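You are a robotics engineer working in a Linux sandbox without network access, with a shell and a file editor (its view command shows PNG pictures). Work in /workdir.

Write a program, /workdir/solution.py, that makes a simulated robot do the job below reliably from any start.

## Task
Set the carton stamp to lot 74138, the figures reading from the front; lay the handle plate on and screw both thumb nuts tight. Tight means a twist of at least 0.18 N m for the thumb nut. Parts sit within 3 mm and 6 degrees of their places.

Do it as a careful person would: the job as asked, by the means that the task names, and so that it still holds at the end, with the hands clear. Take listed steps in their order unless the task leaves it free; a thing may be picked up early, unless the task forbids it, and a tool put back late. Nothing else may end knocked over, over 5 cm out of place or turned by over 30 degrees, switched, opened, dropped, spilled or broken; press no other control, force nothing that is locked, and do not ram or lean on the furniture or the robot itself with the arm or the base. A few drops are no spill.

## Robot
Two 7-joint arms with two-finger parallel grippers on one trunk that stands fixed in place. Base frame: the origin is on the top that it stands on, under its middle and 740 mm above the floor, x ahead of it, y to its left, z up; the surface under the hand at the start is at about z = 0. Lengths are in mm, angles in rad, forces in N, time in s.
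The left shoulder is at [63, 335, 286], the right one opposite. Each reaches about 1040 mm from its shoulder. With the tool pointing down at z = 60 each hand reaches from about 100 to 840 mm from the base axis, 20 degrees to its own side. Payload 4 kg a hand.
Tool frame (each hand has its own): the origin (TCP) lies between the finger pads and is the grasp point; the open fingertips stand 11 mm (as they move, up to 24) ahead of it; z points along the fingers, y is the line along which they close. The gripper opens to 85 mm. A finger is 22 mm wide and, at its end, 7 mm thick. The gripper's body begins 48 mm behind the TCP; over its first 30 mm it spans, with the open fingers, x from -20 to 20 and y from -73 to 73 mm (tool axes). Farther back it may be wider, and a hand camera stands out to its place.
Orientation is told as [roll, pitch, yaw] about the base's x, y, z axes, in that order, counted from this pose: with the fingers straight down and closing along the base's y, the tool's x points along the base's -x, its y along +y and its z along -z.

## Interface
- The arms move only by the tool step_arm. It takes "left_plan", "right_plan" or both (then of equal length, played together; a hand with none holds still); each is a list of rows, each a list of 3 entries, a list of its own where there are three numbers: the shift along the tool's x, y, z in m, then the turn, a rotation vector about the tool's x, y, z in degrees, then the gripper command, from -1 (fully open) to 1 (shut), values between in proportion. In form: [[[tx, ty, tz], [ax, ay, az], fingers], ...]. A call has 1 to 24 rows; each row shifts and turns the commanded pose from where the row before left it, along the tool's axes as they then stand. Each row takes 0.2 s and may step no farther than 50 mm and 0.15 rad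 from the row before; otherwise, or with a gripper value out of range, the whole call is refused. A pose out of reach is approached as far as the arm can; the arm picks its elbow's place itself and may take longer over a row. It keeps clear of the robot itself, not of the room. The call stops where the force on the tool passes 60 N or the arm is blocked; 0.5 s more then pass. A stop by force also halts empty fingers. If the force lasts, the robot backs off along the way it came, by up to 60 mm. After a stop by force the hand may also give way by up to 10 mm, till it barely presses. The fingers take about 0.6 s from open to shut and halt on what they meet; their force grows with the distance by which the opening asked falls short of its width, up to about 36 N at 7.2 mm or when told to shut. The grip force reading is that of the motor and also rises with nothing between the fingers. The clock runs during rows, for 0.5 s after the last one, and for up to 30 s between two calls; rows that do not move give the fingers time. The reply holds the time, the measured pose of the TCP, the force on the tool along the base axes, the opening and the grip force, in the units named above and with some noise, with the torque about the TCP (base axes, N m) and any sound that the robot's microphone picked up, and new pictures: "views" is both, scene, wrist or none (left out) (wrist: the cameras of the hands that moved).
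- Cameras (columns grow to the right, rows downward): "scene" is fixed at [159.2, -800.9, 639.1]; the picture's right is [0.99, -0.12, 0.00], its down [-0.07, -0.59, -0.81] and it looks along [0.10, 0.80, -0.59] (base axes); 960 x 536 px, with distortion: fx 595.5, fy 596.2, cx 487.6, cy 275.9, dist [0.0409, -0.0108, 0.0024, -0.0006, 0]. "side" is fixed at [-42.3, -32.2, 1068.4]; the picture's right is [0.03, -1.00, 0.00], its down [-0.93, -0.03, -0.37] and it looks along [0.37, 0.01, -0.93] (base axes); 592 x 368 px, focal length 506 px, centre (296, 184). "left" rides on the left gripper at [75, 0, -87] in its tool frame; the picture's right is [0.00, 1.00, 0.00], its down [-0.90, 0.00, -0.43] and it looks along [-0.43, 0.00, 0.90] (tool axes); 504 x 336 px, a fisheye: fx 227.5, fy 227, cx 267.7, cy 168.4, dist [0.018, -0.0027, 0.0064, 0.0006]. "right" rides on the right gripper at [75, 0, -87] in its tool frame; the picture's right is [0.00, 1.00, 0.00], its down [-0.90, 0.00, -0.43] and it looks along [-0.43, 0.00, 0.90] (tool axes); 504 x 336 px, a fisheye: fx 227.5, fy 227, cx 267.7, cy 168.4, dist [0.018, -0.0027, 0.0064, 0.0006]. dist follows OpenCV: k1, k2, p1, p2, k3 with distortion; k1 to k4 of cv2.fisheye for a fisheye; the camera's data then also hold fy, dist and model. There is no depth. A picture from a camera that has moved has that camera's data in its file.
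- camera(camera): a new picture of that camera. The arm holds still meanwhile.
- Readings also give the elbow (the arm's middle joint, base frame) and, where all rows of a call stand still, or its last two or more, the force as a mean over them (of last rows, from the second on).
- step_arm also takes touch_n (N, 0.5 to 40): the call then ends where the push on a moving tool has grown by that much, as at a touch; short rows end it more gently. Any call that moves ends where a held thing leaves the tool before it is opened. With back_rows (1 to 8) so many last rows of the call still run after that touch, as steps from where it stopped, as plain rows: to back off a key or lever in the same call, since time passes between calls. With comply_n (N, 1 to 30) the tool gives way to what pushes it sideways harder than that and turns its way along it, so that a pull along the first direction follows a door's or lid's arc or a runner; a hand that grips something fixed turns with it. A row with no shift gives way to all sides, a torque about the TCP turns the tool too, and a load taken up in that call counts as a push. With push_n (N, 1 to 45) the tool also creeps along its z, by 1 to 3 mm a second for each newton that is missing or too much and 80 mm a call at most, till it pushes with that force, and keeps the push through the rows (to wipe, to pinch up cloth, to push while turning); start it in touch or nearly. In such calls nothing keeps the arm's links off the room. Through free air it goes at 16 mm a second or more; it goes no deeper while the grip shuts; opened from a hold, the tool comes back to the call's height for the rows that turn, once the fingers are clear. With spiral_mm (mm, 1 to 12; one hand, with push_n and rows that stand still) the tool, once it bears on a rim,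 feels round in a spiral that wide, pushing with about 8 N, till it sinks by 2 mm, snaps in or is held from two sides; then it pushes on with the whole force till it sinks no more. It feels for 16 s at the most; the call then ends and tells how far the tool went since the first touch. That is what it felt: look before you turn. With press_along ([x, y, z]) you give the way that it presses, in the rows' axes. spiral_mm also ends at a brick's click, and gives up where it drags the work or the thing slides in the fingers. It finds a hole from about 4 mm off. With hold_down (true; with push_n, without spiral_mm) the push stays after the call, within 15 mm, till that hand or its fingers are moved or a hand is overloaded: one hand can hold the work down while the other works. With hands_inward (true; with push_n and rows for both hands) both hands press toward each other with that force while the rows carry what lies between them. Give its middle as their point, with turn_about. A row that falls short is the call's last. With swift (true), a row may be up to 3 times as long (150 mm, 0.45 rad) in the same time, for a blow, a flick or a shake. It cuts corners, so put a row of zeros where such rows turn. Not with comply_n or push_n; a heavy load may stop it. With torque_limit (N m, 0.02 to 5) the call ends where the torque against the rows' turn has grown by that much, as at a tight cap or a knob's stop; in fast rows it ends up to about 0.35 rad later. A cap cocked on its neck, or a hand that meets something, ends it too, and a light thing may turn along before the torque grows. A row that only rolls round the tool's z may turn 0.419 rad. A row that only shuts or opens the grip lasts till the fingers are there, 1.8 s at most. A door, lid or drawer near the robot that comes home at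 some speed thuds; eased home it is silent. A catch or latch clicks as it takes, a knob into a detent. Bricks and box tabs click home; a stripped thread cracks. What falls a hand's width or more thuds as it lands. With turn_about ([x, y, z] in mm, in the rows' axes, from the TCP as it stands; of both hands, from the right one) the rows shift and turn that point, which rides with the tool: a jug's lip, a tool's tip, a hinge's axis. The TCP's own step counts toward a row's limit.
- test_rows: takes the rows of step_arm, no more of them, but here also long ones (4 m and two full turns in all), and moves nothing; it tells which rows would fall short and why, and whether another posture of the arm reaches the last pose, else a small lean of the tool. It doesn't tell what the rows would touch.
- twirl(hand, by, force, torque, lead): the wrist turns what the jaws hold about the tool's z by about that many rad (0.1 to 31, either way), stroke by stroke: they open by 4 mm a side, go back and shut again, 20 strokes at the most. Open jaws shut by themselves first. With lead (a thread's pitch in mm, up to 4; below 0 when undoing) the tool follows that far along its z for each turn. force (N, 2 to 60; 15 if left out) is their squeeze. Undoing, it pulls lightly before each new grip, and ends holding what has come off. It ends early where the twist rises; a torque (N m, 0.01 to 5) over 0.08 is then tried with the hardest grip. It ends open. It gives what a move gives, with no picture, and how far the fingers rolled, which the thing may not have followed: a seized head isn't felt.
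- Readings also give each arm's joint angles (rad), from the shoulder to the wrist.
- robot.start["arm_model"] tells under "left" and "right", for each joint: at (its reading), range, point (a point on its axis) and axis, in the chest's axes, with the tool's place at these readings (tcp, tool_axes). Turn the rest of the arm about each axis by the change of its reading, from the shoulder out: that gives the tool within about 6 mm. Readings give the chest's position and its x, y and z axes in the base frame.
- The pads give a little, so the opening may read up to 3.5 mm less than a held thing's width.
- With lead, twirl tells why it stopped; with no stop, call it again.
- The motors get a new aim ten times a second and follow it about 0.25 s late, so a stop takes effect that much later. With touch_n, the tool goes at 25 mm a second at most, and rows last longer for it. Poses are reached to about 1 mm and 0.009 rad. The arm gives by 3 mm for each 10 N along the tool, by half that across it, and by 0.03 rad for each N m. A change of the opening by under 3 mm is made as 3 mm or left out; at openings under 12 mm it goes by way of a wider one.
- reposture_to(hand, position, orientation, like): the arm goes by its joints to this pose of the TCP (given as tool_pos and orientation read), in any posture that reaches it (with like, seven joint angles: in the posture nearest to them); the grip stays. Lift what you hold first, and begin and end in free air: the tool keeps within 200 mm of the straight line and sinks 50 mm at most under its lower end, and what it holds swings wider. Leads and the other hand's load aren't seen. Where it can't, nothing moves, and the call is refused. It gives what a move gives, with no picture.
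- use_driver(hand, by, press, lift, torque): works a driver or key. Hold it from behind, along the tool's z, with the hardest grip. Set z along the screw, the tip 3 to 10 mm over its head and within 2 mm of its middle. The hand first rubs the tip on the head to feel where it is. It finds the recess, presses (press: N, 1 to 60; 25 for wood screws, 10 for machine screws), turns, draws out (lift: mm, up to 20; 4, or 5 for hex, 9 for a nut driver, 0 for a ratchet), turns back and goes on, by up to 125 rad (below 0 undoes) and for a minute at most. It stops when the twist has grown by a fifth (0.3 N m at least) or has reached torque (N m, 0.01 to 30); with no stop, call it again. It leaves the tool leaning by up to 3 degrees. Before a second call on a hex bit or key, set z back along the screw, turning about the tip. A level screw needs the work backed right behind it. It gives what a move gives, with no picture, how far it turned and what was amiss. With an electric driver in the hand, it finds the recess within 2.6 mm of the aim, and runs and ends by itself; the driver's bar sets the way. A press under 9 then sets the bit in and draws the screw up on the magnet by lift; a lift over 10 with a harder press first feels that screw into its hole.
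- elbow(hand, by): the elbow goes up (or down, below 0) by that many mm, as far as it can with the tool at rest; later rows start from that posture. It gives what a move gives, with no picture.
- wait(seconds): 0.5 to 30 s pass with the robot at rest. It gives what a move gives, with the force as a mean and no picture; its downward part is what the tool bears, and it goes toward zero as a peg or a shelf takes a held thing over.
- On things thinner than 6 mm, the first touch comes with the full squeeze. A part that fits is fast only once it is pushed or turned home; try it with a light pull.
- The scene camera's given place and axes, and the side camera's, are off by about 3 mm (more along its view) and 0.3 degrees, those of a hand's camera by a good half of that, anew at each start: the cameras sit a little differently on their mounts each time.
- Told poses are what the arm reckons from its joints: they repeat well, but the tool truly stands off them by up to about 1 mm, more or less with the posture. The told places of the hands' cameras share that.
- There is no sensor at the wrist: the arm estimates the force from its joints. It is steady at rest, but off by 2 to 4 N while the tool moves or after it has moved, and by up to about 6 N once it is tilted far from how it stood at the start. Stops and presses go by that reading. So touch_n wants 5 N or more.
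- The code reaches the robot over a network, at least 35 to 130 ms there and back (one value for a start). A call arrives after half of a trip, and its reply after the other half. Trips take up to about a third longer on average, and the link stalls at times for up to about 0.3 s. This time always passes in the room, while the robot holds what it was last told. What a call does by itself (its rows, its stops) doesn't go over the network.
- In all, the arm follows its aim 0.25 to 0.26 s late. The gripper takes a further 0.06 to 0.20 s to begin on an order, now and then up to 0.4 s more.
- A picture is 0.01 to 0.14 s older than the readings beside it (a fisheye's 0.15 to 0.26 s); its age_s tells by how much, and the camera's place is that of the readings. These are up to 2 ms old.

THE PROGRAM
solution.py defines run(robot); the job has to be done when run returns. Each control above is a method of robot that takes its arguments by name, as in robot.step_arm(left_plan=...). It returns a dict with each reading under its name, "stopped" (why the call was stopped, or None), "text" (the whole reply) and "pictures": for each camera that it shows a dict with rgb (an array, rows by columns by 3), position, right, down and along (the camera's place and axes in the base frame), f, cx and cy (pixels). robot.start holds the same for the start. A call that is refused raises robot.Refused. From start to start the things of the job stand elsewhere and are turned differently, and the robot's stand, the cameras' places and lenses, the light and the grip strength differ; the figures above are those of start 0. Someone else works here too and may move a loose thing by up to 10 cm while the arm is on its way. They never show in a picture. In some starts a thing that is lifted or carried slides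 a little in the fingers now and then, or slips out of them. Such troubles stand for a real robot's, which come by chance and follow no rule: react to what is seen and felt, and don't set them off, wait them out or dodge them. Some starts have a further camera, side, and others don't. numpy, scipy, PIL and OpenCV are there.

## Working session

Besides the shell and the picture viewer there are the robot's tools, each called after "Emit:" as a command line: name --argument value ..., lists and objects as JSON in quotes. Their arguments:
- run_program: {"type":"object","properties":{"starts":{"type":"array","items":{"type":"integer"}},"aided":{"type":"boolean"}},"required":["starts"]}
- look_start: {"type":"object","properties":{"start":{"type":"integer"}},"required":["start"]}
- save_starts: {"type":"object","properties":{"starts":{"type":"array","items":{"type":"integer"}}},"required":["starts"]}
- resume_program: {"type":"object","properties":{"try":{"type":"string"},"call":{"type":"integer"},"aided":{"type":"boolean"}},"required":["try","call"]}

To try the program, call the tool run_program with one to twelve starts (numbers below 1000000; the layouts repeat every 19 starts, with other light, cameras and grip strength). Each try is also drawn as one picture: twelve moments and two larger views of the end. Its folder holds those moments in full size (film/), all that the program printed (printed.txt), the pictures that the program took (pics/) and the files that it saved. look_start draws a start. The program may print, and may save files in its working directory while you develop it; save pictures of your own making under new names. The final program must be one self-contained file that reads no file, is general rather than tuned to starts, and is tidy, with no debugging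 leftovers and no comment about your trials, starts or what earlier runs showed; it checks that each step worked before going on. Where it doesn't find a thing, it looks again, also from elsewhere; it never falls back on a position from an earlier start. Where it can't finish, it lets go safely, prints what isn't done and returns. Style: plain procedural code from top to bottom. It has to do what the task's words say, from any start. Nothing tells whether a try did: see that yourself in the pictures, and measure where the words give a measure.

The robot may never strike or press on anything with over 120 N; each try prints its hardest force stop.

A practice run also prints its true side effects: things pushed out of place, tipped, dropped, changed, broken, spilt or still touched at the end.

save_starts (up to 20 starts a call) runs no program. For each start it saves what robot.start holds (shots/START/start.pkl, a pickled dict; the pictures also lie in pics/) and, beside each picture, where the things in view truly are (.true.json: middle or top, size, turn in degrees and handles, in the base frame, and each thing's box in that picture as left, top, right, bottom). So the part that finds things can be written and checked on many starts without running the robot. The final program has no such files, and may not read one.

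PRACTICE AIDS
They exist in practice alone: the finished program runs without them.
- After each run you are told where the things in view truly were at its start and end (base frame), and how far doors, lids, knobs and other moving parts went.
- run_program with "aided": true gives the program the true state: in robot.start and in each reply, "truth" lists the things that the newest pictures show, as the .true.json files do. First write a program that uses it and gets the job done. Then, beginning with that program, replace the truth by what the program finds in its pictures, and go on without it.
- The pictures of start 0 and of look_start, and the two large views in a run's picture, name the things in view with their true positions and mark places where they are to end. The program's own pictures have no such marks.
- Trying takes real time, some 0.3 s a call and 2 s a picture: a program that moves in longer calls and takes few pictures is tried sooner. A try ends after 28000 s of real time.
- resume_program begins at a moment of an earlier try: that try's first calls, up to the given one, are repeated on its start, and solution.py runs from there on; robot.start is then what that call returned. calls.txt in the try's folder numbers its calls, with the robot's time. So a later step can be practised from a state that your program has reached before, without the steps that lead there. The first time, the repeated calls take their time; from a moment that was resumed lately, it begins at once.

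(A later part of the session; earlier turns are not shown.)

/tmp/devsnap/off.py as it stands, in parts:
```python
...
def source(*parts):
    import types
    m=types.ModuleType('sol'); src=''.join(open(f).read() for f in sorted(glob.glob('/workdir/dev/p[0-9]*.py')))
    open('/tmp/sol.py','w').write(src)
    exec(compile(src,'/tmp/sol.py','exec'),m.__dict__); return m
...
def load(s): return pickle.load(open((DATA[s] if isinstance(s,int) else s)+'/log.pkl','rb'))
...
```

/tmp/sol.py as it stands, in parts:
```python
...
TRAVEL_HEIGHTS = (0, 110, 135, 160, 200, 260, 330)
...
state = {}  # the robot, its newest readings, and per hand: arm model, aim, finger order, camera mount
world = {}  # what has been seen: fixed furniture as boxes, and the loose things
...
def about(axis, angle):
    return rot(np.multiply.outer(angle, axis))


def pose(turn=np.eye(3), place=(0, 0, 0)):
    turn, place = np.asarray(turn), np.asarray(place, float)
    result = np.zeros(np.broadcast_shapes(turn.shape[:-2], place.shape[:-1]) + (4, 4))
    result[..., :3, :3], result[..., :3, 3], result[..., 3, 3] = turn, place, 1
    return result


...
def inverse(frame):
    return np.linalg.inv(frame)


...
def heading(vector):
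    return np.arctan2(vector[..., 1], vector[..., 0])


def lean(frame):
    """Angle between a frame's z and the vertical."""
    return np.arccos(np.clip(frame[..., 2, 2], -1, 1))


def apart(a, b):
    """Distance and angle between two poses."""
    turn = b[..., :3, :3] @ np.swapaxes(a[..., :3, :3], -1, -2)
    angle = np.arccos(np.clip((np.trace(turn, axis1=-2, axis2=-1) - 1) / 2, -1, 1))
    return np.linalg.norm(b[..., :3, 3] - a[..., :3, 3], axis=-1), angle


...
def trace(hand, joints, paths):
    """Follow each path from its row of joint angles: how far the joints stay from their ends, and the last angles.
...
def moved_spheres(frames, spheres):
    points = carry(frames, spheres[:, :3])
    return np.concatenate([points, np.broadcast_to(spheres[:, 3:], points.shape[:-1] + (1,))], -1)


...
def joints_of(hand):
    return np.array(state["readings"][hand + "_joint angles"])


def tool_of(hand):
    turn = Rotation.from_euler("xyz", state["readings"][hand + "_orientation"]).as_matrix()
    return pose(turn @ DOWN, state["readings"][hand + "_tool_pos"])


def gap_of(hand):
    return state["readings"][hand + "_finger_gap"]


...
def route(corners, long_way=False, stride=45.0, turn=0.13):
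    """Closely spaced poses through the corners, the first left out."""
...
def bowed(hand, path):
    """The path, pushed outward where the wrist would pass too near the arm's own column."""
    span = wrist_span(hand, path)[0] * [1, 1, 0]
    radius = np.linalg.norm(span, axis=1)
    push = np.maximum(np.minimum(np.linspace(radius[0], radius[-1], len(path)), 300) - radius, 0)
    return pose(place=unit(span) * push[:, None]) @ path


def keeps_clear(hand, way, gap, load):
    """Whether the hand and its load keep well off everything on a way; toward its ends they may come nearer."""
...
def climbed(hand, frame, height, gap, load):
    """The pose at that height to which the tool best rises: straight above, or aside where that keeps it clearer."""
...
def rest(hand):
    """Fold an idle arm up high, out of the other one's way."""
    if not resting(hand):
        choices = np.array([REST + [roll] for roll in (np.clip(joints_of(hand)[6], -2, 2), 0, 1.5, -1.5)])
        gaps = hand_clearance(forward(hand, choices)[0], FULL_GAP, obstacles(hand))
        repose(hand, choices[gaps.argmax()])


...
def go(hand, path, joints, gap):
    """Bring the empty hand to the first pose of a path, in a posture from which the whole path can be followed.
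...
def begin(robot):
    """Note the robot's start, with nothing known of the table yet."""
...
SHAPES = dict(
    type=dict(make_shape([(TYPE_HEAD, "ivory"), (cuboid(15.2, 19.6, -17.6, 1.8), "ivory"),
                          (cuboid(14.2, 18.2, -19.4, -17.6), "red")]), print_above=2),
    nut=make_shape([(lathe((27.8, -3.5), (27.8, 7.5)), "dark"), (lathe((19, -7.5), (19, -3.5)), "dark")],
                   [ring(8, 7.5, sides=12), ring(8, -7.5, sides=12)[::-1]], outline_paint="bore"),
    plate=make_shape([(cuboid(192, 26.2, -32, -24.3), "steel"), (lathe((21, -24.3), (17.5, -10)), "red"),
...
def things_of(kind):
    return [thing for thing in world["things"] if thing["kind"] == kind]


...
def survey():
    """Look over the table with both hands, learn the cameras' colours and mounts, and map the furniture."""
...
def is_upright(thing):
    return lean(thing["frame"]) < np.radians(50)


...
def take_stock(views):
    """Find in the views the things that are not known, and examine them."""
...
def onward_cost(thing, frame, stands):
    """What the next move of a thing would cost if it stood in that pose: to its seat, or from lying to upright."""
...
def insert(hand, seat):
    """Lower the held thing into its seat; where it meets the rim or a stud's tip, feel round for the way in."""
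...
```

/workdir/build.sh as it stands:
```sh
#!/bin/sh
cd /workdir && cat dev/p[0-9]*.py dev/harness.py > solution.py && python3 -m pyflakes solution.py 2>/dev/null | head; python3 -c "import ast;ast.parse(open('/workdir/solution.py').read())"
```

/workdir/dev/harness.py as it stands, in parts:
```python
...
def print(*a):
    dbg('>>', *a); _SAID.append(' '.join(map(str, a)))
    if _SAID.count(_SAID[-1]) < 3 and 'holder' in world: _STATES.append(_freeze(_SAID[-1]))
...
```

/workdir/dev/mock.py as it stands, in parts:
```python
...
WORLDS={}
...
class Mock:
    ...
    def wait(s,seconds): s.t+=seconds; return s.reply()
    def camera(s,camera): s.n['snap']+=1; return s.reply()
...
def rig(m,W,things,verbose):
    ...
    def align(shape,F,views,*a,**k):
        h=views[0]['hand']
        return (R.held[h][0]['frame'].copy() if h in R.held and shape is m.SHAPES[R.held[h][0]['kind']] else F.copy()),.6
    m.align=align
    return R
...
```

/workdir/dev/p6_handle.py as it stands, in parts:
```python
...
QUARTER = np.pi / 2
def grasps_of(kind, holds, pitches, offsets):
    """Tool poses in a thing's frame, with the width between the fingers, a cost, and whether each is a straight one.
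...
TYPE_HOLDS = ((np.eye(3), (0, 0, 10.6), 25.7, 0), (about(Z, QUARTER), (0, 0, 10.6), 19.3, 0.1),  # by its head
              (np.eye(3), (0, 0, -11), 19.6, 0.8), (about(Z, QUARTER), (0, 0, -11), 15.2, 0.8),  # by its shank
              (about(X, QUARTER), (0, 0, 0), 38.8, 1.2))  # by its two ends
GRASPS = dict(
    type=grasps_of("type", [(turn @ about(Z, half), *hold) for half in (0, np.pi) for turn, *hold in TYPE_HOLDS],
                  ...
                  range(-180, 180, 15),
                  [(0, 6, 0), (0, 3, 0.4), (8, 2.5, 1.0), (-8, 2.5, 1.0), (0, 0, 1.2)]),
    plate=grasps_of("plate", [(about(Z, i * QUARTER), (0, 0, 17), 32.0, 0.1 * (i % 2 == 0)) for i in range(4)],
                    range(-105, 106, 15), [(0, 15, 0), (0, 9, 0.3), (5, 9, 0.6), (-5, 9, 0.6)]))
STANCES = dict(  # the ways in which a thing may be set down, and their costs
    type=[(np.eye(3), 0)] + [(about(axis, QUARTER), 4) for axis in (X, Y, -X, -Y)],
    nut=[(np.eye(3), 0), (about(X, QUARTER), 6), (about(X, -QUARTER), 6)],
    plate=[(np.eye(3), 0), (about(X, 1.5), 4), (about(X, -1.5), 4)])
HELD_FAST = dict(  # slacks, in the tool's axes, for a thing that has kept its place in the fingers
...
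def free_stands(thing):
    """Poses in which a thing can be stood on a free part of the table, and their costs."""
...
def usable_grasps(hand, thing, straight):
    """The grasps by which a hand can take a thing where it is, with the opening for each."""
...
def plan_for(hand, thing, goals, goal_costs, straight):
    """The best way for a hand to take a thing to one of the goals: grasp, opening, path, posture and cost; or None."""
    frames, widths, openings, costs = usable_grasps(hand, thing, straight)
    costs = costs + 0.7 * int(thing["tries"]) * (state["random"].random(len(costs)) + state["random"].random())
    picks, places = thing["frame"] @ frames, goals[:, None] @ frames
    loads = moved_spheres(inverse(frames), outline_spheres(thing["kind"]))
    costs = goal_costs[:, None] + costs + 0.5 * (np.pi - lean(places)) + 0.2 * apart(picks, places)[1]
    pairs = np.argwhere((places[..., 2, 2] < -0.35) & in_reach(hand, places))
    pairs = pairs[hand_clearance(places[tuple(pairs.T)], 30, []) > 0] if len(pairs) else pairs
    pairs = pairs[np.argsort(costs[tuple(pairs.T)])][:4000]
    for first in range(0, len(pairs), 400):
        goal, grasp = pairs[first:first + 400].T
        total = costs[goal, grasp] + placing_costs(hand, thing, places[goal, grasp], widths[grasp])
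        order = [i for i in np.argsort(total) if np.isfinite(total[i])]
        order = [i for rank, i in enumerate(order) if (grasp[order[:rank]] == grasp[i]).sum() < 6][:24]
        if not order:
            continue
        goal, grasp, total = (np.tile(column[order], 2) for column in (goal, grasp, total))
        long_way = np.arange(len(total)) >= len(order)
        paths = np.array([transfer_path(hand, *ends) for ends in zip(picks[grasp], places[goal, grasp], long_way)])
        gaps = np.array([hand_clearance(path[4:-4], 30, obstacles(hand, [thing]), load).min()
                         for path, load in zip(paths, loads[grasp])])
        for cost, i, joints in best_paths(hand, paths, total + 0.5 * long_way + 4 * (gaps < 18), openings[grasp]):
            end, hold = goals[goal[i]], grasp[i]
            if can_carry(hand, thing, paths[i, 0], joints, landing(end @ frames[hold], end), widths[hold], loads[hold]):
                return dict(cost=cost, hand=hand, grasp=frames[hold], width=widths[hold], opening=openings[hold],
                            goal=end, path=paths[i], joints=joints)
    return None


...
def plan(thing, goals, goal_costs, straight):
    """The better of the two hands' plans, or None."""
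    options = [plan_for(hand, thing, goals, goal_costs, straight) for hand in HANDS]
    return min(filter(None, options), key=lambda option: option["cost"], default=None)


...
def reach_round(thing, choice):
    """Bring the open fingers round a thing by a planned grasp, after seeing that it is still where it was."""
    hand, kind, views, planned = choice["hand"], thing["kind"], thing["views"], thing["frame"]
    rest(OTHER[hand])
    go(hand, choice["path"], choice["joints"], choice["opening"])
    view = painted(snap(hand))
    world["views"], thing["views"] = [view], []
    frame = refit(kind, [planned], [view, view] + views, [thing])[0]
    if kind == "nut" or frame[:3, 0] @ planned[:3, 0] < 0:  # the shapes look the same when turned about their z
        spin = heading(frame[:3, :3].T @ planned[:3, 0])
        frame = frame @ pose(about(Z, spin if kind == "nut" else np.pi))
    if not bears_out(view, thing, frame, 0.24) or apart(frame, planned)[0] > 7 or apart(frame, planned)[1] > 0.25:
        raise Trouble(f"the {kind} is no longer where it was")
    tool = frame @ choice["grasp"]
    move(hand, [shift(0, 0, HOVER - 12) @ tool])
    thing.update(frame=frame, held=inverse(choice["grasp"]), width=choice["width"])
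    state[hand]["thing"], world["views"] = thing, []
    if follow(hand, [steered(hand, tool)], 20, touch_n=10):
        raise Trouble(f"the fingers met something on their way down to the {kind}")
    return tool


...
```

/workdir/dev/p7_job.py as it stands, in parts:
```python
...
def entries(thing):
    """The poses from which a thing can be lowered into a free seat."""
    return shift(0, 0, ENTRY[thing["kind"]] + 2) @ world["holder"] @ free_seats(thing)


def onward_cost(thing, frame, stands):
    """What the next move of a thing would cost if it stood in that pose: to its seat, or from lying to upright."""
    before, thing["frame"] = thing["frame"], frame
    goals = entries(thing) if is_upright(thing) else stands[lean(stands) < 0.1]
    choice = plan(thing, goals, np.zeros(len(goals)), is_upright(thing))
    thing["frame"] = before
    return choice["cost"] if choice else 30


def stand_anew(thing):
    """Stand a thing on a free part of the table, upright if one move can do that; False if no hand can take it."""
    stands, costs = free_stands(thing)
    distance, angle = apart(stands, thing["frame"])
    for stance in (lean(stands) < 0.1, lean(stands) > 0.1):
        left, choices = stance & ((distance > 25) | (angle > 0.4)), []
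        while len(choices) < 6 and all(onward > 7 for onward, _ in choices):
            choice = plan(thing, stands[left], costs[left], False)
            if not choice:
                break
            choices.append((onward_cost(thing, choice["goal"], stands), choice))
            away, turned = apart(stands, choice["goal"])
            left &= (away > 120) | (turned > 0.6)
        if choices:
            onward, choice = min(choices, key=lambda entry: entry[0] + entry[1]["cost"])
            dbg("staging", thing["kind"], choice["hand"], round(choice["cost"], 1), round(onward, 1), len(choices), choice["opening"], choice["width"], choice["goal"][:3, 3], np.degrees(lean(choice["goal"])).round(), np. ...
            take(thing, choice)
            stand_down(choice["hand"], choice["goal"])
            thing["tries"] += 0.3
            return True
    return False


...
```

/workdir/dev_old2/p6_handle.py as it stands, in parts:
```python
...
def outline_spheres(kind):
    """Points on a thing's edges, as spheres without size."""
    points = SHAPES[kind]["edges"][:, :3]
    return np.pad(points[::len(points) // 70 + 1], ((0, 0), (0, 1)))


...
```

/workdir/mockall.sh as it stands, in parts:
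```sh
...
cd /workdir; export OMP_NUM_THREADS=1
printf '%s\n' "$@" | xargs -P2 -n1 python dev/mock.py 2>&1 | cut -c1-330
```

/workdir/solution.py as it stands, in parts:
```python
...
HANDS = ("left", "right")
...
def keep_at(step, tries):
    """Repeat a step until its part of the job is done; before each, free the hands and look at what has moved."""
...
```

```bash
cd /workdir && export OMP_NUM_THREADS=1; timeout 560 python dev/drop.py 0:nut:x:180:2 1:nut:x:180:1 2:nut:x:180:1 3:nut:x:180:1 4:nut:x:180:1 5:nut:x:180:1 6:nut:x:180:1 7:nut:x:180:1 8:nut:x:180:1 9:nut:x:180:1 10:nut:x:180:1 11:nut:x:180:1 12:nut:x:180:1 14:nut:x:180:1 15:nut:x:180:1 17:nut:x:180:1 18:nut:x:180:1 1:nut:x:90:2 3:nut:x:90:2 5:nut:x:90:2 7:nut:x:90:2 9:nut:x:90:2 11:nut:x:90:2 15:nut:x:90:2 2>&1 | cut -c1-220
```

```text
0:nut:x:180:2 OK  [ 244. -247.    8.] sli sta sta dir cpu22 no hand can take the nut where it lies | slid x14
1:nut:x:180:1 OK  [ 369. -210.    8.] sli sta sta dir cpu33 no hand can take the nut where it lies | slid x9
2:nut:x:180:1 OK  [ 339. -395.    8.] sta sta dir cpu15 HIT-8.3@[401. 482. 330.]
3:nut:x:180:1 OK  [ 201. -190.    8.] sta sta dir cpu25 
4:nut:x:180:1 OK  [ 160. -204.    8.] sli sli sli sta sta dir cpu27 no hand can take the nut where it lies | slid x32
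5:nut:x:180:1 OK  [ 256. -387.   16.] sta sta dir cpu15 
6:nut:x:180:1 OK  [ 282. -119.    8.] sli sta sta dir cpu28 no hand can take the nut where it lies | slid x14
7:nut:x:180:1 OK  [ 343. -138.    8.] sli sta sta dir cpu25 no hand can take the nut where it lies | slid x9
8:nut:x:180:1 OK  [ 464. -215.    8.] sli sli sli sta sta dir cpu31 no hand can take the nut where it lies | slid x32
9:nut:x:180:1 FAIL [ 324. -160.    8.] sli sli sli sli sli sli sli sli sli sli sli sli sli cpu52 no hand can take the nut where it lies | slid x127
10:nut:x:180:1 FAIL [ 183. -189.    8.] sli sli sli sli sli sli sli sli sli sli sli sli sli cpu57 no hand can take the nut where it lies | SHORT | the left hand did not get where it was s | slid x122
11:nut:x:180:1 OK  [ 232. -302.   16.] sta sta dir cpu19 
12:nut:x:180:1 OK  [316. -78.   8.] sli sli sli sta sta dir cpu40 no hand can take the nut where it lies | slid x37
14:nut:x:180:1 OK  [ 454. -261.    8.] sta sta sta dir cpu22 
15:nut:x:180:1 OK  [ 221. -310.    8.] sta sta dir cpu24 
17:nut:x:180:1 OK  [417.  40.   8.] sli sli sli sli sta sta dir cpu47 no hand can take the nut where it lies | slid x51
18:nut:x:180:1 OK  [ 156. -382.    8.] sli sta sta dir cpu22 no hand can take the nut where it lies | HIT-0.8@[ 158. -381.   40.] | slid x14
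1:nut:x:90:2 OK  [378. -23.  14.] sta sta dir cpu16 
3:nut:x:90:2 OK  [ 226. -228.   14.] sta dir cpu12 
```

```bash
cd /workdir && python - <<'E'
p='dev/p6_handle.py'; s=open(p).read()
old='''    type=[(np.eye(3), 0)] + [(about(axis, QUARTER), 4) for axis in (X, Y, -X, -Y)],
    nut=[(np.eye(3), 0), (about(X, QUARTER), 6), (about(X, -QUARTER), 6)],
'''
new='''    type=[(np.eye(3), 0), (about(X, np.pi), 8)] + [(about(axis, QUARTER), 4) for axis in (X, Y, -X, -Y)],
    nut=[(np.eye(3), 0), (about(X, np.pi), 9), (about(X, QUARTER), 6), (about(X, -QUARTER), 6)],
'''
assert old in s; s=s.replace(old,new); open(p,'w').write(s)
p='dev/p7_job.py'; s=open(p).read()
old='''    """What the next move of a thing would cost if it stood in that pose: to its seat, or from lying to upright."""
    before, thing["frame"] = thing["frame"], frame
    goals = entries(thing) if is_upright(thing) else stands[lean(stands) < 0.1]
'''
new='''    """What the next move of a thing would cost if it stood in that pose: to its seat, or toward being upright."""
    before, thing["frame"] = thing["frame"], frame
    goals = entries(thing) if is_upright(thing) else stands[lean(stands) < lean(frame) - 1]
'''
assert old in s; s=s.replace(old,new)
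old='''    """Stand a thing on a free part of the table, upright if one move can do that; False if no hand can take it."""
    stands, costs = free_stands(thing)
    distance, angle = apart(stands, thing["frame"])
    for stance in (lean(stands) < 0.1, lean(stands) > 0.1):
        left, choices = stance & ((distance > 25) | (angle > 0.4)), []
'''
new='''    """Stand a thing on a free part of the table, as nearly upright as one move can; False if no hand can take it."""
    stands, costs = free_stands(thing)
    (distance, angle), stances = apart(stands, thing["frame"]), np.round(lean(stands) / QUARTER)
    for stance in np.unique(stances):
        left, choices = (stances == stance) & ((distance > 25) | (angle > 0.4)), []
'''
assert old in s; s=s.replace(old,new); open(p,'w').write(s)
E
export OMP_NUM_THREADS=1; timeout 570 python dev/drop.py 0:nut:x:180:1 0:nut:x:180:2 1:nut:x:180:1 4:nut:x:180:1 6:nut:x:180:1 7:nut:x:180:1 8:nut:x:180:1 9:nut:x:180:1 10:nut:x:180:1 12:nut:x:180:1 14:nut:x:180:1 17:nut:x:180:1 18:nut:x:180:1  5:nut:x:90:2 7:nut:x:90:2 9:nut:x:90:2 11:nut:x:90:2 15:nut:x:90:2 2>&1 | cut -c1-220
```

```text
0:nut:x:180:1 OK  [ 446. -166.    8.] sta sta sta dir cpu50 
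0:nut:x:180:2 OK  [ 244. -247.    8.] sta sta sta dir cpu34 
1:nut:x:180:1 OK  [ 369. -210.    8.] sta sta sta sta sta sta sta sta sta dir cpu247 
4:nut:x:180:1 OK  [ 160. -204.    8.] sta sta sta dir cpu32 
6:nut:x:180:1 OK  [ 282. -119.    8.] sta sta sta sta dir cpu59 
7:nut:x:180:1 OK  [ 343. -138.    8.] sta sta sta dir cpu43 
```

```bash
cd /workdir && export OMP_NUM_THREADS=1; timeout 570 python dev/drop.py -v 1:nut:x:180:1 2>&1 | grep -v "^   stock\|DEPTH\|holder\|in hand" | cut -c1-200
```

```text
   staging nut left 11.0 30 6 47.8 27.8 [ 200.  -120.     7.5] 180.0 [0. 0.]
   staging nut left 10.4 30 6 47.8 27.8 [ 200.  -120.     7.5] 180.0 [0. 0.]
   staging nut left 10.4 30 6 47.8 27.8 [ 200.  -120.     7.5] 180.0 [0. 0.]
   staging nut left 10.5 30 6 47.8 27.8 [200.  -60.    7.5] 180.0 [0. 0.]
   staging nut left 11.0 30 6 47.8 27.8 [200.  -60.    7.5] 180.0 [0. 0.]
   staging nut left 11.1 30 6 47.8 27.8 [200.  -80.    7.5] 180.0 [0. 0.]
   staging nut left 11.3 5.5 6 47.8 27.8 [440.  220.    7.5] 180.0 [0. 0.]
   staging nut left 12.4 5.2 1 47.8 27.8 [460.  220.   13.9] 90.0 [60. 30.]
   staging nut left 5.9 2.2 1 47.8 27.8 [500.  200.    7.5] 0.0 [30. 60.]
   direct nut None left 1.6 47.8
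1:nut:x:180:1 OK  [ 369. -210.    8.] sta sta sta sta sta sta sta sta sta dir cpu169 
```

```bash
cd /workdir && python - <<'E'
p='dev/p6_handle.py'; s=open(p).read()
old='''                  [(0, 6, 0), (0, 3, 0.4), (8, 2.5, 1.0), (-8, 2.5, 1.0), (0, 0, 1.2)]),'''
new='''                  [(0, 6, 0), (0, 3, 0.4), (0, 0, 1.2),
                   (8, 2.5, 1.0), (-8, 2.5, 1.0), (5.5, 0.5, 1.4), (-5.5, 0.5, 1.4)]),  # by the fingertips' corners'''
assert old in s; s=s.replace(old,new); open(p,'w').write(s)
p='dev/p7_job.py'; s=open(p).read()
old='''            away, turned = apart(stands, choice["goal"])
'''
new='''            away, turned = apart(stands, choice["goal"])
            if thing["kind"] == "nut":  # it is round, so only its axis counts
                turned = lean(inverse(choice["goal"]) @ stands)
'''
assert old in s; s=s.replace(old,new); open(p,'w').write(s)
E
export OMP_NUM_THREADS=1; timeout 570 python dev/drop.py 0:nut:x:180:1 0:nut:x:180:2 1:nut:x:180:1 4:nut:x:180:1 6:nut:x:180:1 7:nut:x:180:1 8:nut:x:180:1 9:nut:x:180:1 10:nut:x:180:1 12:nut:x:180:1 14:nut:x:180:1 17:nut:x:180:1 18:nut:x:180:1  5:nut:x:90:2 7:nut:x:90:2 9:nut:x:90:2 11:nut:x:90:2 15:nut:x:90:2 2>&1 | cut -c1-220
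```

```text
0:nut:x:180:1 OK  [ 446. -166.    8.] sta sta sta dir cpu28 
0:nut:x:180:2 OK  [ 244. -247.    8.] sta sta sta dir cpu29 
1:nut:x:180:1 OK  [ 369. -210.    8.] sta sta sta sta dir cpu34 
4:nut:x:180:1 OK  [ 160. -204.    8.] sta sta dir cpu17 
6:nut:x:180:1 OK  [ 282. -119.    8.] sta sta sta sta dir cpu36 
7:nut:x:180:1 OK  [ 343. -138.    8.] sta sta sta sta dir cpu40 
8:nut:x:180:1 FAIL [ 464. -215.    8.] sta sta sta sta sta sta sta sta sta sta sta sli sta sta cpu214 slid x14
```

Emit:
save_starts --starts '[2014]'

```text
shots/2014: start.pkl, pics/000_scene.true.json, pics/000_right.true.json, pics/000_left.true.json, pics/000_side.true.json
```

```bash
cd /workdir && export OMP_NUM_THREADS=1; cat > /tmp/t.py <<'E'
import sys; sys.path.insert(0,'/workdir/dev')
from mock import *
for s in (8,1):
    m=source(); W=WORLDS[s]; things=copy.deepcopy(W['things']); H=W['world']['holder']
    t=[t for t in things if t['kind']=='nut'][0]
    things=[t]+[u for u in things if u['kind']=='type' and u['figure'] not in m.LOT]
    R=rig(m,W,things,False); m.begin(R); m.take_stock(m.survey()); m.rest('left'); m.rest('right')
    t=m.things_of('nut')[0]
    print(s,'holder',H[:3,3],[ (b[0][:3,3].round(),b[1]) for b in m.world['tall']], [(b[0][:3,3].round(),b[1].round()) for b in m.world['clutter']])
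    stands,costs=m.free_stands(t)
    ups=stands[m.lean(stands)>3]; uc=costs[m.lean(stands)>3]
    for F,c in list(zip(ups,uc))[::12]:
        t['frame']=F; t0=time.time()
        n=[]
        for h in m.HANDS:
            fr=m.usable_grasps(h,t,False)[0]; L=np.degrees(np.pi-m.lean(F@fr)); n.append(((abs(L-45)<1).sum(),(abs(L-60)<1).sum()))
        oc=m.onward_cost(t,F,stands)
        print(F[:2,3],round(c,1),n,round(oc,1),round(time.time()-t0,1))
E
python /tmp/t.py
```

```text
8 holder [349.05 -70.39  28.  ] [(array([605., -96., 129.]), array([213., 156.,  13.])), (array([ 661., -100.,   61.]), array([213.,  60.,  60.])), (array([784.,   0., 500.]), array([  50., 1500., 1500.])), (array([  0., 542., 500.]), array([1500.,   50., 1500.]))] [(array([ 328., -643.,   40.]), array([62., 98., 40.]))]
[ 220. -140.] 8.4 [(np.int64(34), np.int64(4)), (np.int64(34), np.int64(6))] 6.4 3.4
[220. -80.] 8.5 [(np.int64(39), np.int64(2)), (np.int64(36), np.int64(4))] 6.4 3.7
[220. -20.] 8.7 [(np.int64(30), np.int64(3)), (np.int64(32), np.int64(3))] 6.7 4.3
[ 260. -180.] 9.0 [(np.int64(28), np.int64(4)), (np.int64(22), np.int64(4))] 6.6 3.8
[220.  40.] 9.0 [(np.int64(34), np.int64(3)), (np.int64(32), np.int64(4))] 6.7 4.2
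[200. 120.] 9.2 [(np.int64(32), np.int64(5)), (np.int64(36), np.int64(4))] 6.7 3.6
[460. 220.] 9.6 [(np.int64(33), np.int64(4)), (np.int64(20), np.int64(3))] 6.7 3.5
[440. 160.] 9.7 [(np.int64(36), np.int64(3)), (np.int64(11), np.int64(1))] 7.1 3.3
[ 200. -200.] 10.0 [(np.int64(39), np.int64(6)), (np.int64(41), np.int64(10))] 6.4 2.7
[ 160. -160.] 10.3 [(np.int64(43), np.int64(10)), (np.int64(39), np.int64(12))] 6.5 2.7
[ 480. -440.] 10.3 [(np.int64(19), np.int64(5)), (np.int64(45), np.int64(7))] 6.4 2.4
[ 220. -260.] 10.4 [(np.int64(34), np.int64(6)), (np.int64(46), np.int64(11))] 6.0 3.0
[ 520. -480.] 10.5 [(np.int64(0), np.int64(3)), (np.int64(48), np.int64(7))] 6.6 1.8
[ 440. -480.] 10.7 [(np.int64(14), np.int64(3)), (np.int64(51), np.int64(7))] 6.5 2.2
[ 440. -400.] 10.7 [(np.int64(24), np.int64(2)), (np.int64(60), np.int64(7))] 6.4 2.6
[180. 180.] 10.8 [(np.int64(23), np.int64(4)), (np.int64(29), np.int64(6))] 6.7 2.9
1 holder [298.14 -69.21  28.  ] [(array([ 498., -137.,  129.]), array([213., 156.,  13.])), (array([ 553., -136.,   61.]), array([213.,  60.,  60.])), (array([739.,   0., 500.]), array([  50., 1500., 1500.])), (array([  0., 584., 500.]), array([1500.,   50., 1500.]))] [(array([ 266., -684.,   40.]), array([116., 100.,  40.]))]
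[ 200. -120.] 8.9 [(np.int64(21), np.int64(2)), (np.int64(15), np.int64(2))] 6.7 3.1
[200. -60.] 9.0 [(np.int64(21), np.int64(0)), (np.int64(21), np.int64(0))] 6.7 3.3
[200.   0.] 9.1 [(np.int64(18), np.int64(0)), (np.int64(18), np.int64(0))] 6.7 3.6
[440. 220.] 9.4 [(np.int64(34), np.int64(3)), (np.int64(14), np.int64(2))] 7.1 2.8
[180.  80.] 9.6 [(np.int64(22), np.int64(2)), (np.int64(27), np.int64(1))] 6.3 3.8
[500. 200.] 9.7 [(np.int64(36), np.int64(5)), (np.int64(24), np.int64(5))] 7.0 2.6
[400. 180.] 9.8 [(np.int64(31), np.int64(3)), (np.int64(9), np.int64(0))] 7.2 3.4
[400. 260.] 10.0 [(np.int64(33), np.int64(2)), (np.int64(9), np.int64(1))] 6.1 3.5
[ 160. -160.] 10.1 [(np.int64(34), np.int64(6)), (np.int64(30), np.int64(8))] 6.6 3.0
[ 180. -220.] 10.4 [(np.int64(34), np.int64(3)), (np.int64(34), np.int64(5))] 6.5 3.0
[ 400. -480.] 10.6 [(np.int64(10), np.int64(2)), (np.int64(24), np.int64(3))] 7.1 2.2
[ 460. -480.] 10.6 [(np.int64(9), np.int64(3)), (np.int64(30), np.int64(6))] 6.7 1.9
[ 520. -480.] 10.7 [(np.int64(0), np.int64(1)), (np.int64(36), np.int64(6))] 6.7 1.7
[ 280. -480.] 10.8 [(np.int64(10), np.int64(1)), (np.int64(22), np.int64(1))] 6.8 1.7
[ 340. -480.] 11.0 [(np.int64(17), np.int64(2)), (np.int64(18), np.int64(5))] 6.7 2.0
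[160. 140.] 11.0 [(np.int64(21), np.int64(2)), (np.int64(29), np.int64(4))] 6.9 2.9
```

```bash
cd /workdir && export OMP_NUM_THREADS=1; timeout 100 python -u dev/drop.py -v 8:nut:x:180:1 2>&1 | grep -v "^   stock\|DEPTH\|holder\|in hand" | cut -c1-200; timeout 100 python -u dev/drop.py -v 7:nut:x:180:1 2>&1 | grep -v "^   stock\|DEPTH\|holder\|in hand" | cut -c1-200
```

```text
   staging nut left 10.4 6.8 1 47.8 27.8 [ 220.  -120.     7.5] 180.0 [0. 0.]
   staging nut left 10.0 6.0 1 47.8 27.8 [ 220.  -120.     7.5] 180.0 [0.06 0.  ]
   staging nut left 10.0 6.8 1 47.8 27.8 [ 220.  -120.     7.5] 180.0 [0.06 0.  ]
   staging nut left 13.0 6.1 2 47.8 27.8 [200.  120.    7.5] 180.0 [0.06 0.  ]
   staging nut left 11.9 5.4 1 47.8 27.8 [220.   20.    7.5] 180.0 [0. 0.]
   staging nut left 10.7 7.2 2 47.8 27.8 [220.  -80.    7.5] 180.0 [0. 0.]
   staging nut left 10.6 6.4 1 47.8 27.8 [ 220.  -100.     7.5] 180.0 [0. 0.]
   staging nut left 10.2 7.0 1 47.8 27.8 [ 220.  -100.     7.5] 180.0 [0.08 0.  ]
   staging nut right 13.1 4.3 1 47.8 27.8 [220.  -40.   13.9] 90.0 [60. 30.]
   staging nut left 6.0 0.4 1 47.8 27.8 [220.   80.    7.5] 0.0 [30. 60.]
   direct nut None left 1.7 47.8
7:nut:x:180:1 OK  [ 343. -138.    8.] sta sta sta sta dir cpu37 
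```

```bash
cd /workdir && python - <<'E'
p='dev/p6_handle.py'; s=open(p).read()
old='''    nut=[(np.eye(3), 0), (about(X, np.pi), 9), (about(X, QUARTER), 6), (about(X, -QUARTER), 6)],
'''
new='''    nut=[(np.eye(3), 0), (about(Y, np.pi), 9), (about(Y, QUARTER), 6), (about(Y, -QUARTER), 6)],
'''
assert old in s; s=s.replace(old,new)
old='''    picks, places = thing["frame"] @ frames, goals[:, None] @ frames
    loads = moved_spheres(inverse(frames), outline_spheres(thing["kind"]))
'''
new='''    picks = thing["frame"] @ frames
    if thing["kind"] == "nut":  # it is round, so its y is taken to be wherever the fingers close
        frames = pose(about(Z, QUARTER - heading(frames[:, :3, 1]))) @ frames
    places, loads = goals[:, None] @ frames, moved_spheres(inverse(frames), outline_spheres(thing["kind"]))
'''
assert old in s; s=s.replace(old,new)
old='''                return dict(cost=cost, hand=hand, grasp=frames[hold], width=widths[hold], opening=openings[hold],
                            goal=end, path=paths[i], joints=joints)
'''
new='''                return dict(cost=cost, hand=hand, grasp=frames[hold], width=widths[hold], opening=openings[hold],
                            start=picks[hold] @ inverse(frames[hold]), goal=end, path=paths[i], joints=joints)
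'''
assert old in s; s=s.replace(old,new)
old='''    hand, kind, views, planned = choice["hand"], thing["kind"], thing["views"], thing["frame"]
'''
new='''    hand, kind, views, planned = choice["hand"], thing["kind"], thing["views"], choice["start"]
'''
assert old in s; s=s.replace(old,new)
open(p,'w').write(s)
p='dev/p7_job.py'; s=open(p).read()
old=s[s.index('def stand_anew(thing):'):s.index('        if choices:\n')]
new='''def differ(kind, frames, frame, distance, angle):
    """Which poses of a thing are farther from one than that distance or angle; of a nut, only the axis counts."""
    away, turned = apart(frames, frame)
    return (away > distance) | ((lean(inverse(frame) @ frames) if kind == "nut" else turned) > angle)


def stand_anew(thing):
    """Stand a thing on a free part of the table, as nearly upright as one move can; False if no hand can take it."""
    stands, costs = free_stands(thing)
    stances = np.round(lean(stands) / QUARTER)
    for stance in np.unique(stances):
        left, choices = (stances == stance) & differ(thing["kind"], stands, thing["frame"], 25, 0.4), []
        while len(choices) < 6 and all(onward > 7 for onward, _ in choices):
            choice = plan(thing, stands[left], costs[left], False)
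            if not choice:
                break
            choices.append((onward_cost(thing, choice["goal"], stands), choice))
            left &= differ(thing["kind"], stands, choice["goal"], 120, 0.6)
'''
s=s.replace(old,new); open(p,'w').write(s)
p='dev/mock.py'; s=open(p).read()
old='''        return (R.held[h][0]['frame'].copy() if h in R.held and shape is m.SHAPES[R.held[h][0]['kind']] else F.copy()),.6
'''
new='''        G=R.held[h][0]['frame'].copy() if h in R.held and shape is m.SHAPES[R.held[h][0]['kind']] else F.copy()
        if shape is m.SHAPES['nut']: G=G@m.pose(m.about(m.Z,m.heading(G[:3,:3].T@F[:3,0])))
        return G,.6
'''
assert old in s; s=s.replace(old,new); open(p,'w').write(s)
E
export OMP_NUM_THREADS=1; timeout 570 python dev/drop.py 0:nut:x:180:1 0:nut:x:180:2 1:nut:x:180:1 4:nut:x:180:1 6:nut:x:180:1 7:nut:x:180:1 8:nut:x:180:1 9:nut:x:180:1 10:nut:x:180:1 12:nut:x:180:1 14:nut:x:180:1 17:nut:x:180:1 18:nut:x:180:1  5:nut:x:90:2 7:nut:x:90:2 9:nut:x:90:2 11:nut:x:90:2 15:nut:x:90:2 2>&1 | cut -c1-220
```

```text
0:nut:x:180:1 OK  [ 446. -166.    8.] sta sta dir cpu28 
0:nut:x:180:2 OK  [ 244. -247.    8.] sta sta dir cpu29 
1:nut:x:180:1 OK  [ 369. -210.    8.] sta sta dir cpu27 
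4:nut:x:180:1 OK  [ 160. -204.    8.] sta sta dir cpu15 
6:nut:x:180:1 OK  [ 282. -119.    8.] sta sta sta sta sli sta dir cpu36 the right arm cannot follow its path x3 | slid x14
7:nut:x:180:1 OK  [ 343. -138.    8.] sta sta dir cpu19 
8:nut:x:180:1 OK  [ 464. -215.    8.] sta sta dir cpu18 
9:nut:x:180:1 OK  [ 324. -160.    8.] sta sta dir cpu22 
10:nut:x:180:1 OK  [ 183. -189.    8.] sta sta sta dir cpu40 
12:nut:x:180:1 OK  [316. -78.   8.] sta sta sta dir cpu26 
14:nut:x:180:1 OK  [ 454. -261.    8.] sta sta dir cpu20 
17:nut:x:180:1 OK  [417.  40.   8.] sta sta sta dir cpu40 
18:nut:x:180:1 OK  [ 156. -382.    8.] sta sta dir cpu21 
5:nut:x:90:2 OK  [ 229. -139.   14.] sta sta dir cpu23 
7:nut:x:90:2 OK  [281.  35.  14.] sta sta dir cpu17 the left arm cannot follow its path
9:nut:x:90:2 OK  [ 249. -195.   14.] sta sta dir cpu19 
11:nut:x:90:2 OK  [ 374. -166.   14.] sta sta dir cpu15 
15:nut:x:90:2 FAIL [ 314. -175.   14.] sli sli sli sli sli sli sli sli sli sli sli sli sli cpu82 HIT-4.1@[ 316. -273.   48.] x5 | HIT-1.2@[ 314. -272.   53.] x5 | HIT-2.8@[ 314. -272.   51.] x5 | HIT-4.1@[ 314. -272.   4
```

```bash
cd /workdir && export OMP_NUM_THREADS=1; timeout 200 python -u dev/drop.py -v 15:nut:x:90:2 2>&1 | grep -v "^   stock\|DEPTH\|holder\|in hand\|^ \[" | cut -c1-160; timeout 100 python -u dev/drop.py -v 6:nut:x:180:1 2>&1 | grep -v "^   stock\|DEPTH\|holder\|in hand\|^ \[" | cut -c1-200; python - <<'E'
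import sys; sys.path.insert(0,'/workdir/dev')
from mock import *
for b in WORLDS[15]['world']['low'][:5]: print(b[0][:3,3].round(), np.degrees(np.arctan2(b[0][1,0],b[0][0,0])).round(), b[1])
E
```

```text
   >> no hand can take the nut where it lies
   slide left [ 313.5  -175.36   13.91] [ -0. -25.   0.] [[   0.87   -0.5     0.    315.52]
   slide left [ 313.5  -200.36   13.91] [ -0. -45.   0.] [[  -1.      0.      0.    315.52]
   slide left [ 313.5  -245.36   13.91] [ -0. -25.   0.] [[   0.87   -0.5     0.    315.52]
   slide left [ 313.5  -270.36   13.91] [-17.22 -41.57   0.  ] [[   0.      1.     -0.    315.52]
   slide left [ 313.5  -270.36   13.91] [-17.22 -41.57   0.  ] [[   0.81    0.5    -0.3   313.9 ]
   slide left [ 313.5  -270.36   13.91] [-17.22 -41.57   0.  ] [[   0.      1.     -0.    315.52]
   slide left [ 313.5  -270.36   13.91] [-17.22 -41.57   0.  ] [[   0.81    0.5    -0.3   313.9 ]
   slide left [ 313.5  -270.36   13.91] [-17.22 -41.57   0.  ] [[   0.      1.     -0.    315.52]
   slide left [ 313.5  -270.36   13.91] [-17.22 -41.57   0.  ] [[   0.81    0.5    -0.3   313.9 ]
   slide left [ 313.5  -270.36   13.91] [-17.22 -41.57   0.  ] [[   0.      1.     -0.    315.52]
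   slide left [ 313.5  -270.36   13.91] [-17.22 -41.57   0.  ] [[   0.81    0.5    -0.3   313.9 ]
   slide left [ 313.5  -270.36   13.91] [-17.22 -41.57   0.  ] [[   0.      1.     -0.    315.52]
   slide left [ 313.5  -270.36   13.91] [-17.22 -41.57   0.  ] [[   0.81    0.5    -0.3   313.9 ]
15:nut:x:90:2 FAIL [ 314. -175.   14.] sli sli sli sli sli sli sli sli sli sli sli sli sli cpu65 HIT-4.1@[ 316. -273.   48.] x5 | HIT-1.2@[ 314. -272.   53.] x5
   staging nut left 10.7 5.4 1 47.8 27.8 [ 220.  -100.    13.9] 90.0 [60. 30.]
   staging nut right 4.9 0.7 1 47.8 27.8 [ 220.  -100.     7.5] 0.0 [45. 45.]
   >> the right arm cannot follow its path
   staging nut right 3.1 1.3 1 47.8 27.8 [220.  -80.    7.5] 0.0 [45. 45.]
   >> the right arm cannot follow its path
   staging nut right 4.7 1.9 1 47.8 27.8 [220.  -80.    7.5] 0.0 [45. 45.]
   >> the right arm cannot follow its path
   slide left [ 220.  -100.    13.4] [ -0. -45.   0.] [[ -0.87   0.5    0.   220.74]
   staging nut left 5.1 1.6 1 47.8 27.8 [220.  -20.    7.5] 0.0 [45. 45.]
   direct nut None left 1.2 47.8
6:nut:x:180:1 OK  [ 282. -119.    8.] sta sta sta sta sli sta dir cpu31 the right arm cannot follow its path x3 | slid x14
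[ 248. -170.   12.] -90.0 [118.   48.   11.5]
[ 248. -170.   20.] -90.0 [96. 18.  8.]
[234.  84.   4.] -90.0 [105.  65.   4.]
[234.  84.  11.] -90.0 [96. 56. 11.]
[234.  84.   6.] -90.0 [85.  45.   5.6]
```

```bash
cd /workdir && export OMP_NUM_THREADS=1; cat > /tmp/t.py <<'E'
import sys; sys.path.insert(0,'/workdir/dev')
import mock, off, runpy
src=off.source
def source():
    m=src(); go=m.go; np=m.np
    def g(hand,path,joints,gap):
        try: return go(hand,path,joints,gap)
        except m.Trouble:
            print('FAILED go', hand, 'now', m.joints_of(hand), m.tool_of(hand)[:3,3], 'want', joints, path[0][:3,3], path[0][:3,2])
            here=m.state[hand]['aim']
            for height in m.TRAVEL_HEIGHTS[:4]:
                up, over = (m.climbed(hand, end, height, m.gap_of(hand), m.NO_LOAD) if height else end for end in (here, path[0]))
                across = m.bowed(hand, np.concatenate([[up], m.route([up, over], False)]))
                way = np.concatenate([[here], m.route([here, up]), across[1:], m.route([over, path[0]])])
                way = way[np.r_[True, np.hypot(*m.apart(way[:-1], way[1:])) > 1e-3]]
                whole = np.concatenate([way, m.route(path)])
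                print(height, m.keeps_clear(hand, way, m.gap_of(hand), m.NO_LOAD), m.trace(hand, m.joints_of(hand)[None], way[None]), m.trace(hand, m.joints_of(hand)[None], whole[None]))
            print('planned', m.trace(hand, joints[None], path[None]), m.trace(hand, joints[None], m.route(path)[None]))
            raise
    m.go=g; return m
off.source=source; mock.source=source
sys.argv=['drop','6:nut:x:180:1','7:nut:x:90:2']
runpy.run_path('/workdir/dev/drop.py',run_name='__main__')
E
python /tmp/t.py | cut -c1-220
```

```text
FAILED go right now [ 1.83  0.64  0.52  1.87  0.23  1.29 -2.48] [210.45 -83.46 170.  ] want [ 1.79  0.83  0.48  1.91  0.17  1.08 -2.53] [210.45 -83.46  80.5 ] [ 0.35 -0.61 -0.71]
0 True (array([0.5]), array([[ 1.79,  0.83,  0.48,  1.91,  0.17,  1.08, -2.53]])) (array([-1.]), array([[1.24, 1.01, 0.01, 1.68, 0.24, 1.21, 0.16]]))
110 True (array([0.5]), array([[ 1.79,  0.83,  0.48,  1.91,  0.17,  1.08, -2.53]])) (array([-1.]), array([[1.24, 1.01, 0.01, 1.68, 0.24, 1.21, 0.16]]))
135 True (array([0.5]), array([[ 1.79,  0.83,  0.48,  1.91,  0.17,  1.08, -2.53]])) (array([-1.]), array([[1.24, 1.01, 0.01, 1.68, 0.24, 1.21, 0.16]]))
160 True (array([0.5]), array([[ 1.79,  0.83,  0.48,  1.91,  0.17,  1.08, -2.53]])) (array([-1.]), array([[1.24, 1.01, 0.01, 1.68, 0.24, 1.21, 0.16]]))
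planned (array([0.29]), array([[1.24, 1.01, 0.  , 1.68, 0.25, 1.21, 0.15]])) (array([0.29]), array([[1.24, 1.01, 0.01, 1.68, 0.25, 1.21, 0.16]]))
FAILED go right now [ 1.83  0.64  0.52  1.87  0.23  1.29 -2.48] [210.45 -83.46 170.  ] want [ 1.79  0.83  0.48  1.91  0.17  1.08 -2.53] [210.45 -83.46  80.5 ] [ 0.35 -0.61 -0.71]
0 True (array([0.5]), array([[ 1.79,  0.83,  0.48,  1.91,  0.17,  1.08, -2.53]])) (array([-1.]), array([[ 1.25,  1.03, -0.  ,  1.61,  0.24,  1.27,  0.16]]))
110 True (array([0.5]), array([[ 1.79,  0.83,  0.48,  1.91,  0.17,  1.08, -2.53]])) (array([-1.]), array([[ 1.25,  1.03, -0.01,  1.61,  0.24,  1.27,  0.15]]))
135 True (array([0.5]), array([[ 1.79,  0.83,  0.48,  1.91,  0.17,  1.08, -2.53]])) (array([-1.]), array([[ 1.25,  1.03, -0.01,  1.61,  0.24,  1.27,  0.15]]))
160 True (array([0.5]), array([[ 1.79,  0.83,  0.48,  1.91,  0.17,  1.08, -2.53]])) (array([-1.]), array([[ 1.25,  1.03, -0.01,  1.61,  0.24,  1.27,  0.15]]))
planned (array([0.29]), array([[ 1.25,  1.03, -0.01,  1.61,  0.24,  1.27,  0.15]])) (array([0.29]), array([[ 1.25,  1.03, -0.01,  1.61,  0.24,  1.27,  0.15]]))
FAILED go right now [ 1.83  0.64  0.52  1.87  0.23  1.29 -2.48] [210.45 -83.46 170.  ] want [ 1.79  0.83  0.48  1.91  0.17  1.08 -2.53] [210.45 -83.46  80.5 ] [ 0.35 -0.61 -0.71]
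0 True (array([0.5]), array([[ 1.79,  0.83,  0.48,  1.91,  0.17,  1.08, -2.53]])) (array([-1.]), array([[ 1.25,  1.03, -0.  ,  1.61,  0.24,  1.27,  0.16]]))
110 True (array([0.5]), array([[ 1.79,  0.83,  0.48,  1.91,  0.17,  1.08, -2.53]])) (array([-1.]), array([[ 1.25,  1.03, -0.01,  1.61,  0.24,  1.27,  0.15]]))
135 True (array([0.5]), array([[ 1.79,  0.83,  0.48,  1.91,  0.17,  1.08, -2.53]])) (array([-1.]), array([[ 1.25,  1.03, -0.01,  1.61,  0.24,  1.27,  0.15]]))
160 True (array([0.5]), array([[ 1.79,  0.83,  0.48,  1.91,  0.17,  1.08, -2.53]])) (array([-1.]), array([[ 1.25,  1.03, -0.01,  1.61,  0.24,  1.27,  0.15]]))
planned (array([0.29]), array([[ 1.25,  1.03, -0.01,  1.61,  0.24,  1.27,  0.15]])) (array([0.29]), array([[ 1.25,  1.03, -0.01,  1.61,  0.24,  1.27,  0.15]]))
6:nut:x:180:1 OK  [ 282. -119.    8.] sta sta sta sta sli sta dir cpu31 the right arm cannot follow its path x3 | slid x14
FAILED go left now [ 0.9   0.48 -0.68  2.03  0.89  1.14  0.67] [263.27  28.3  170.  ] want [ 1.    0.68 -0.57  2.12  1.09  1.    0.4 ] [263.27  28.29  81.67] [ 0.47  0.18 -0.87]
0 True (array([0.41]), array([[ 1.  ,  0.68, -0.57,  2.12,  1.09,  1.  ,  0.4 ]])) (array([-1.]), array([[ 1.41,  1.23,  0.24,  1.38,  0.09,  1.55, -2.83]]))
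110 True (array([0.41]), array([[ 1.  ,  0.68, -0.57,  2.12,  1.09,  1.  ,  0.4 ]])) (array([-1.]), array([[ 1.41,  1.23,  0.24,  1.38,  0.09,  1.55, -2.83]]))
135 True (array([0.41]), array([[ 1.  ,  0.68, -0.57,  2.12,  1.09,  1.  ,  0.4 ]])) (array([-1.]), array([[ 1.41,  1.23,  0.24,  1.38,  0.09,  1.55, -2.83]]))
160 True (array([0.41]), array([[ 1.  ,  0.68, -0.57,  2.12,  1.09,  1.  ,  0.4 ]])) (array([-1.]), array([[ 1.41,  1.23,  0.24,  1.38,  0.09,  1.55, -2.83]]))
planned (array([0.23]), array([[ 1.42,  1.23,  0.25,  1.38,  0.08,  1.55, -2.82]])) (array([0.22]), array([[ 1.41,  1.23,  0.23,  1.38,  0.09,  1.55, -2.83]]))
7:nut:x:90:2 OK  [281.  35.  14.] sta sta dir cpu15 the left arm cannot follow its path
```

```bash
cd /workdir && python - <<'E'
p='dev/p6_handle.py'; s=open(p).read()
old=s[s.index('GRASPS = dict('):s.index('    plate=grasps_of(')]
new='''NUT_HOLDS = ((np.eye(3), (0, 0, 2), 27.8, 0), (about(X, QUARTER), (0, 0, 0), 15.0, 1.5))  # by its rim, by its faces
GRASPS = dict(
    type=grasps_of("type", [(turn @ about(Z, half), *hold) for half in (0, np.pi) for turn, *hold in TYPE_HOLDS],
                   range(-180, 180, 15),
                   [(0, 3, 0.2), (0, 8, 0), (4, 6, 0.3), (-4, 6, 0.3), (4, 1, 0.7), (-4, 1, 0.7), (0, -2, 1.0)]),
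    nut=grasps_of("nut", [(about(Z, i * np.pi / 12), *NUT_HOLDS[0][1:]) for i in range(24)]
                  + [(about(X, turn), (0, 0, 0), 15.0, 1.5) for turn in (QUARTER, -QUARTER)],
                  range(-180, 180, 15),
                  [(0, 6, 0), (0, 3, 0.4), (0, 0, 1.2), (8, 2.5, 1.0), (-8, 2.5, 1.0), (5.5, 0.5, 1.4), (-5.5, 0.5, 1.4)]),
'''
new='''NUT_HOLDS = ([(about(Z, i * np.pi / 12), (0, 0, 2), 27.8, 0) for i in range(24)]  # by its rim
             + [(about(X, turn), (0, 0, 0), 15.0, 1.5) for turn in (QUARTER, -QUARTER)])  # by its faces
GRASPS = dict(
    type=grasps_of("type", [(turn @ about(Z, half), *hold) for half in (0, np.pi) for turn, *hold in TYPE_HOLDS],
                   range(-180, 180, 15),
                   [(0, 3, 0.2), (0, 8, 0), (4, 6, 0.3), (-4, 6, 0.3), (4, 1, 0.7), (-4, 1, 0.7), (0, -2, 1.0)]),
    nut=grasps_of("nut", NUT_HOLDS, range(-180, 180, 15),
                  [(0, 6, 0), (0, 3, 0.4), (0, 0, 1.2), (8, 2.5, 1), (-8, 2.5, 1), (5.5, 0.5, 1.4), (-5.5, 0.5, 1.4)]),
'''
s=s.replace(old,new)
old='''    if thing["kind"] == "nut":  # it is round, so its y is taken to be wherever the fingers close
        frames = pose(about(Z, QUARTER - heading(frames[:, :3, 1]))) @ frames
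'''
new='''    if thing["kind"] == "nut":  # it is round, so its y is taken to lie across the fingers, however they hold it
        across = np.where(widths[:, None] > 20, frames[:, :3, 1], frames[:, :3, 0])
        frames = pose(about(Z, QUARTER - heading(across))) @ frames
'''
assert old in s; s=s.replace(old,new)
open(p,'w').write(s)
E
export OMP_NUM_THREADS=1; timeout 300 python -u dev/drop.py -v 15:nut:x:90:2 2>&1 | grep -v "^   stock\|DEPTH\|holder\|in hand\|^ \[" | cut -c1-160
cat > /tmp/test_run.py <<'E'

def _run(robot):
    start = _pk.load(open('/workdir/shots/2014/start.pkl', 'rb'))
    now = robot.wait(seconds=0.5)
    robot.start = dict(now, arm_model=start['arm_model'], pictures={h: robot.camera(camera=h)['pictures'][h] for h in HANDS})
    begin(robot)
    for h in HANDS:
        pics = [start['pictures'][h]]
    take_stock(survey())
    ok = keep_at(start_nuts, 14)
    print('nuts started', ok)
    keep_at(clear_hands, 3)
E
./build.sh; cat /tmp/test_run.py >> solution.py
```

```text
   staging nut left 13.4 4.3 4 23.0 15.0 [380.  280.   13.9] 90.0 [30.  0.]
   staging nut left 4.8 2.0 1 47.8 27.8 [320.  280.    7.5] 0.0 [45. 45.]
   >> the left arm finds no way to another posture
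   staging nut left 5.1 2.3 1 47.8 27.8 [320.  280.    7.5] 0.0 [45. 45.]
   >> the left arm finds no way to another posture
   staging nut left 6.1 2.6 1 47.8 27.8 [320.  280.    7.5] 0.0 [45. 45.]
   >> the left arm finds no way to another posture
   slide left [380.  280.   13.4] [45.  0.  0.] [[  0.87   0.5    0.   378.08]
   staging nut left 5.9 2.6 1 47.8 27.8 [320.  280.    7.5] 0.0 [45. 45.]
   >> the left arm finds no way to another posture
   staging nut left 6.8 3.3 1 47.8 27.8 [300.  260.    7.5] 0.0 [45. 45.]
   >> the left arm finds no way to another posture
   slide left [425.  280.   13.4] [23.1   9.57  0.  ] [[  0.87   0.5    0.   423.08]
   staging nut right 7.4 2.0 1 47.8 27.8 [320.  280.    7.5] 0.0 [30. 60.]
   direct nut None right 0.9 47.8
15:nut:x:90:2 OK  [ 314. -175.   14.] sta sta sta sta sli sta sta sli sta dir cpu56 the left arm finds no way to another pos x5 | slid x23
```

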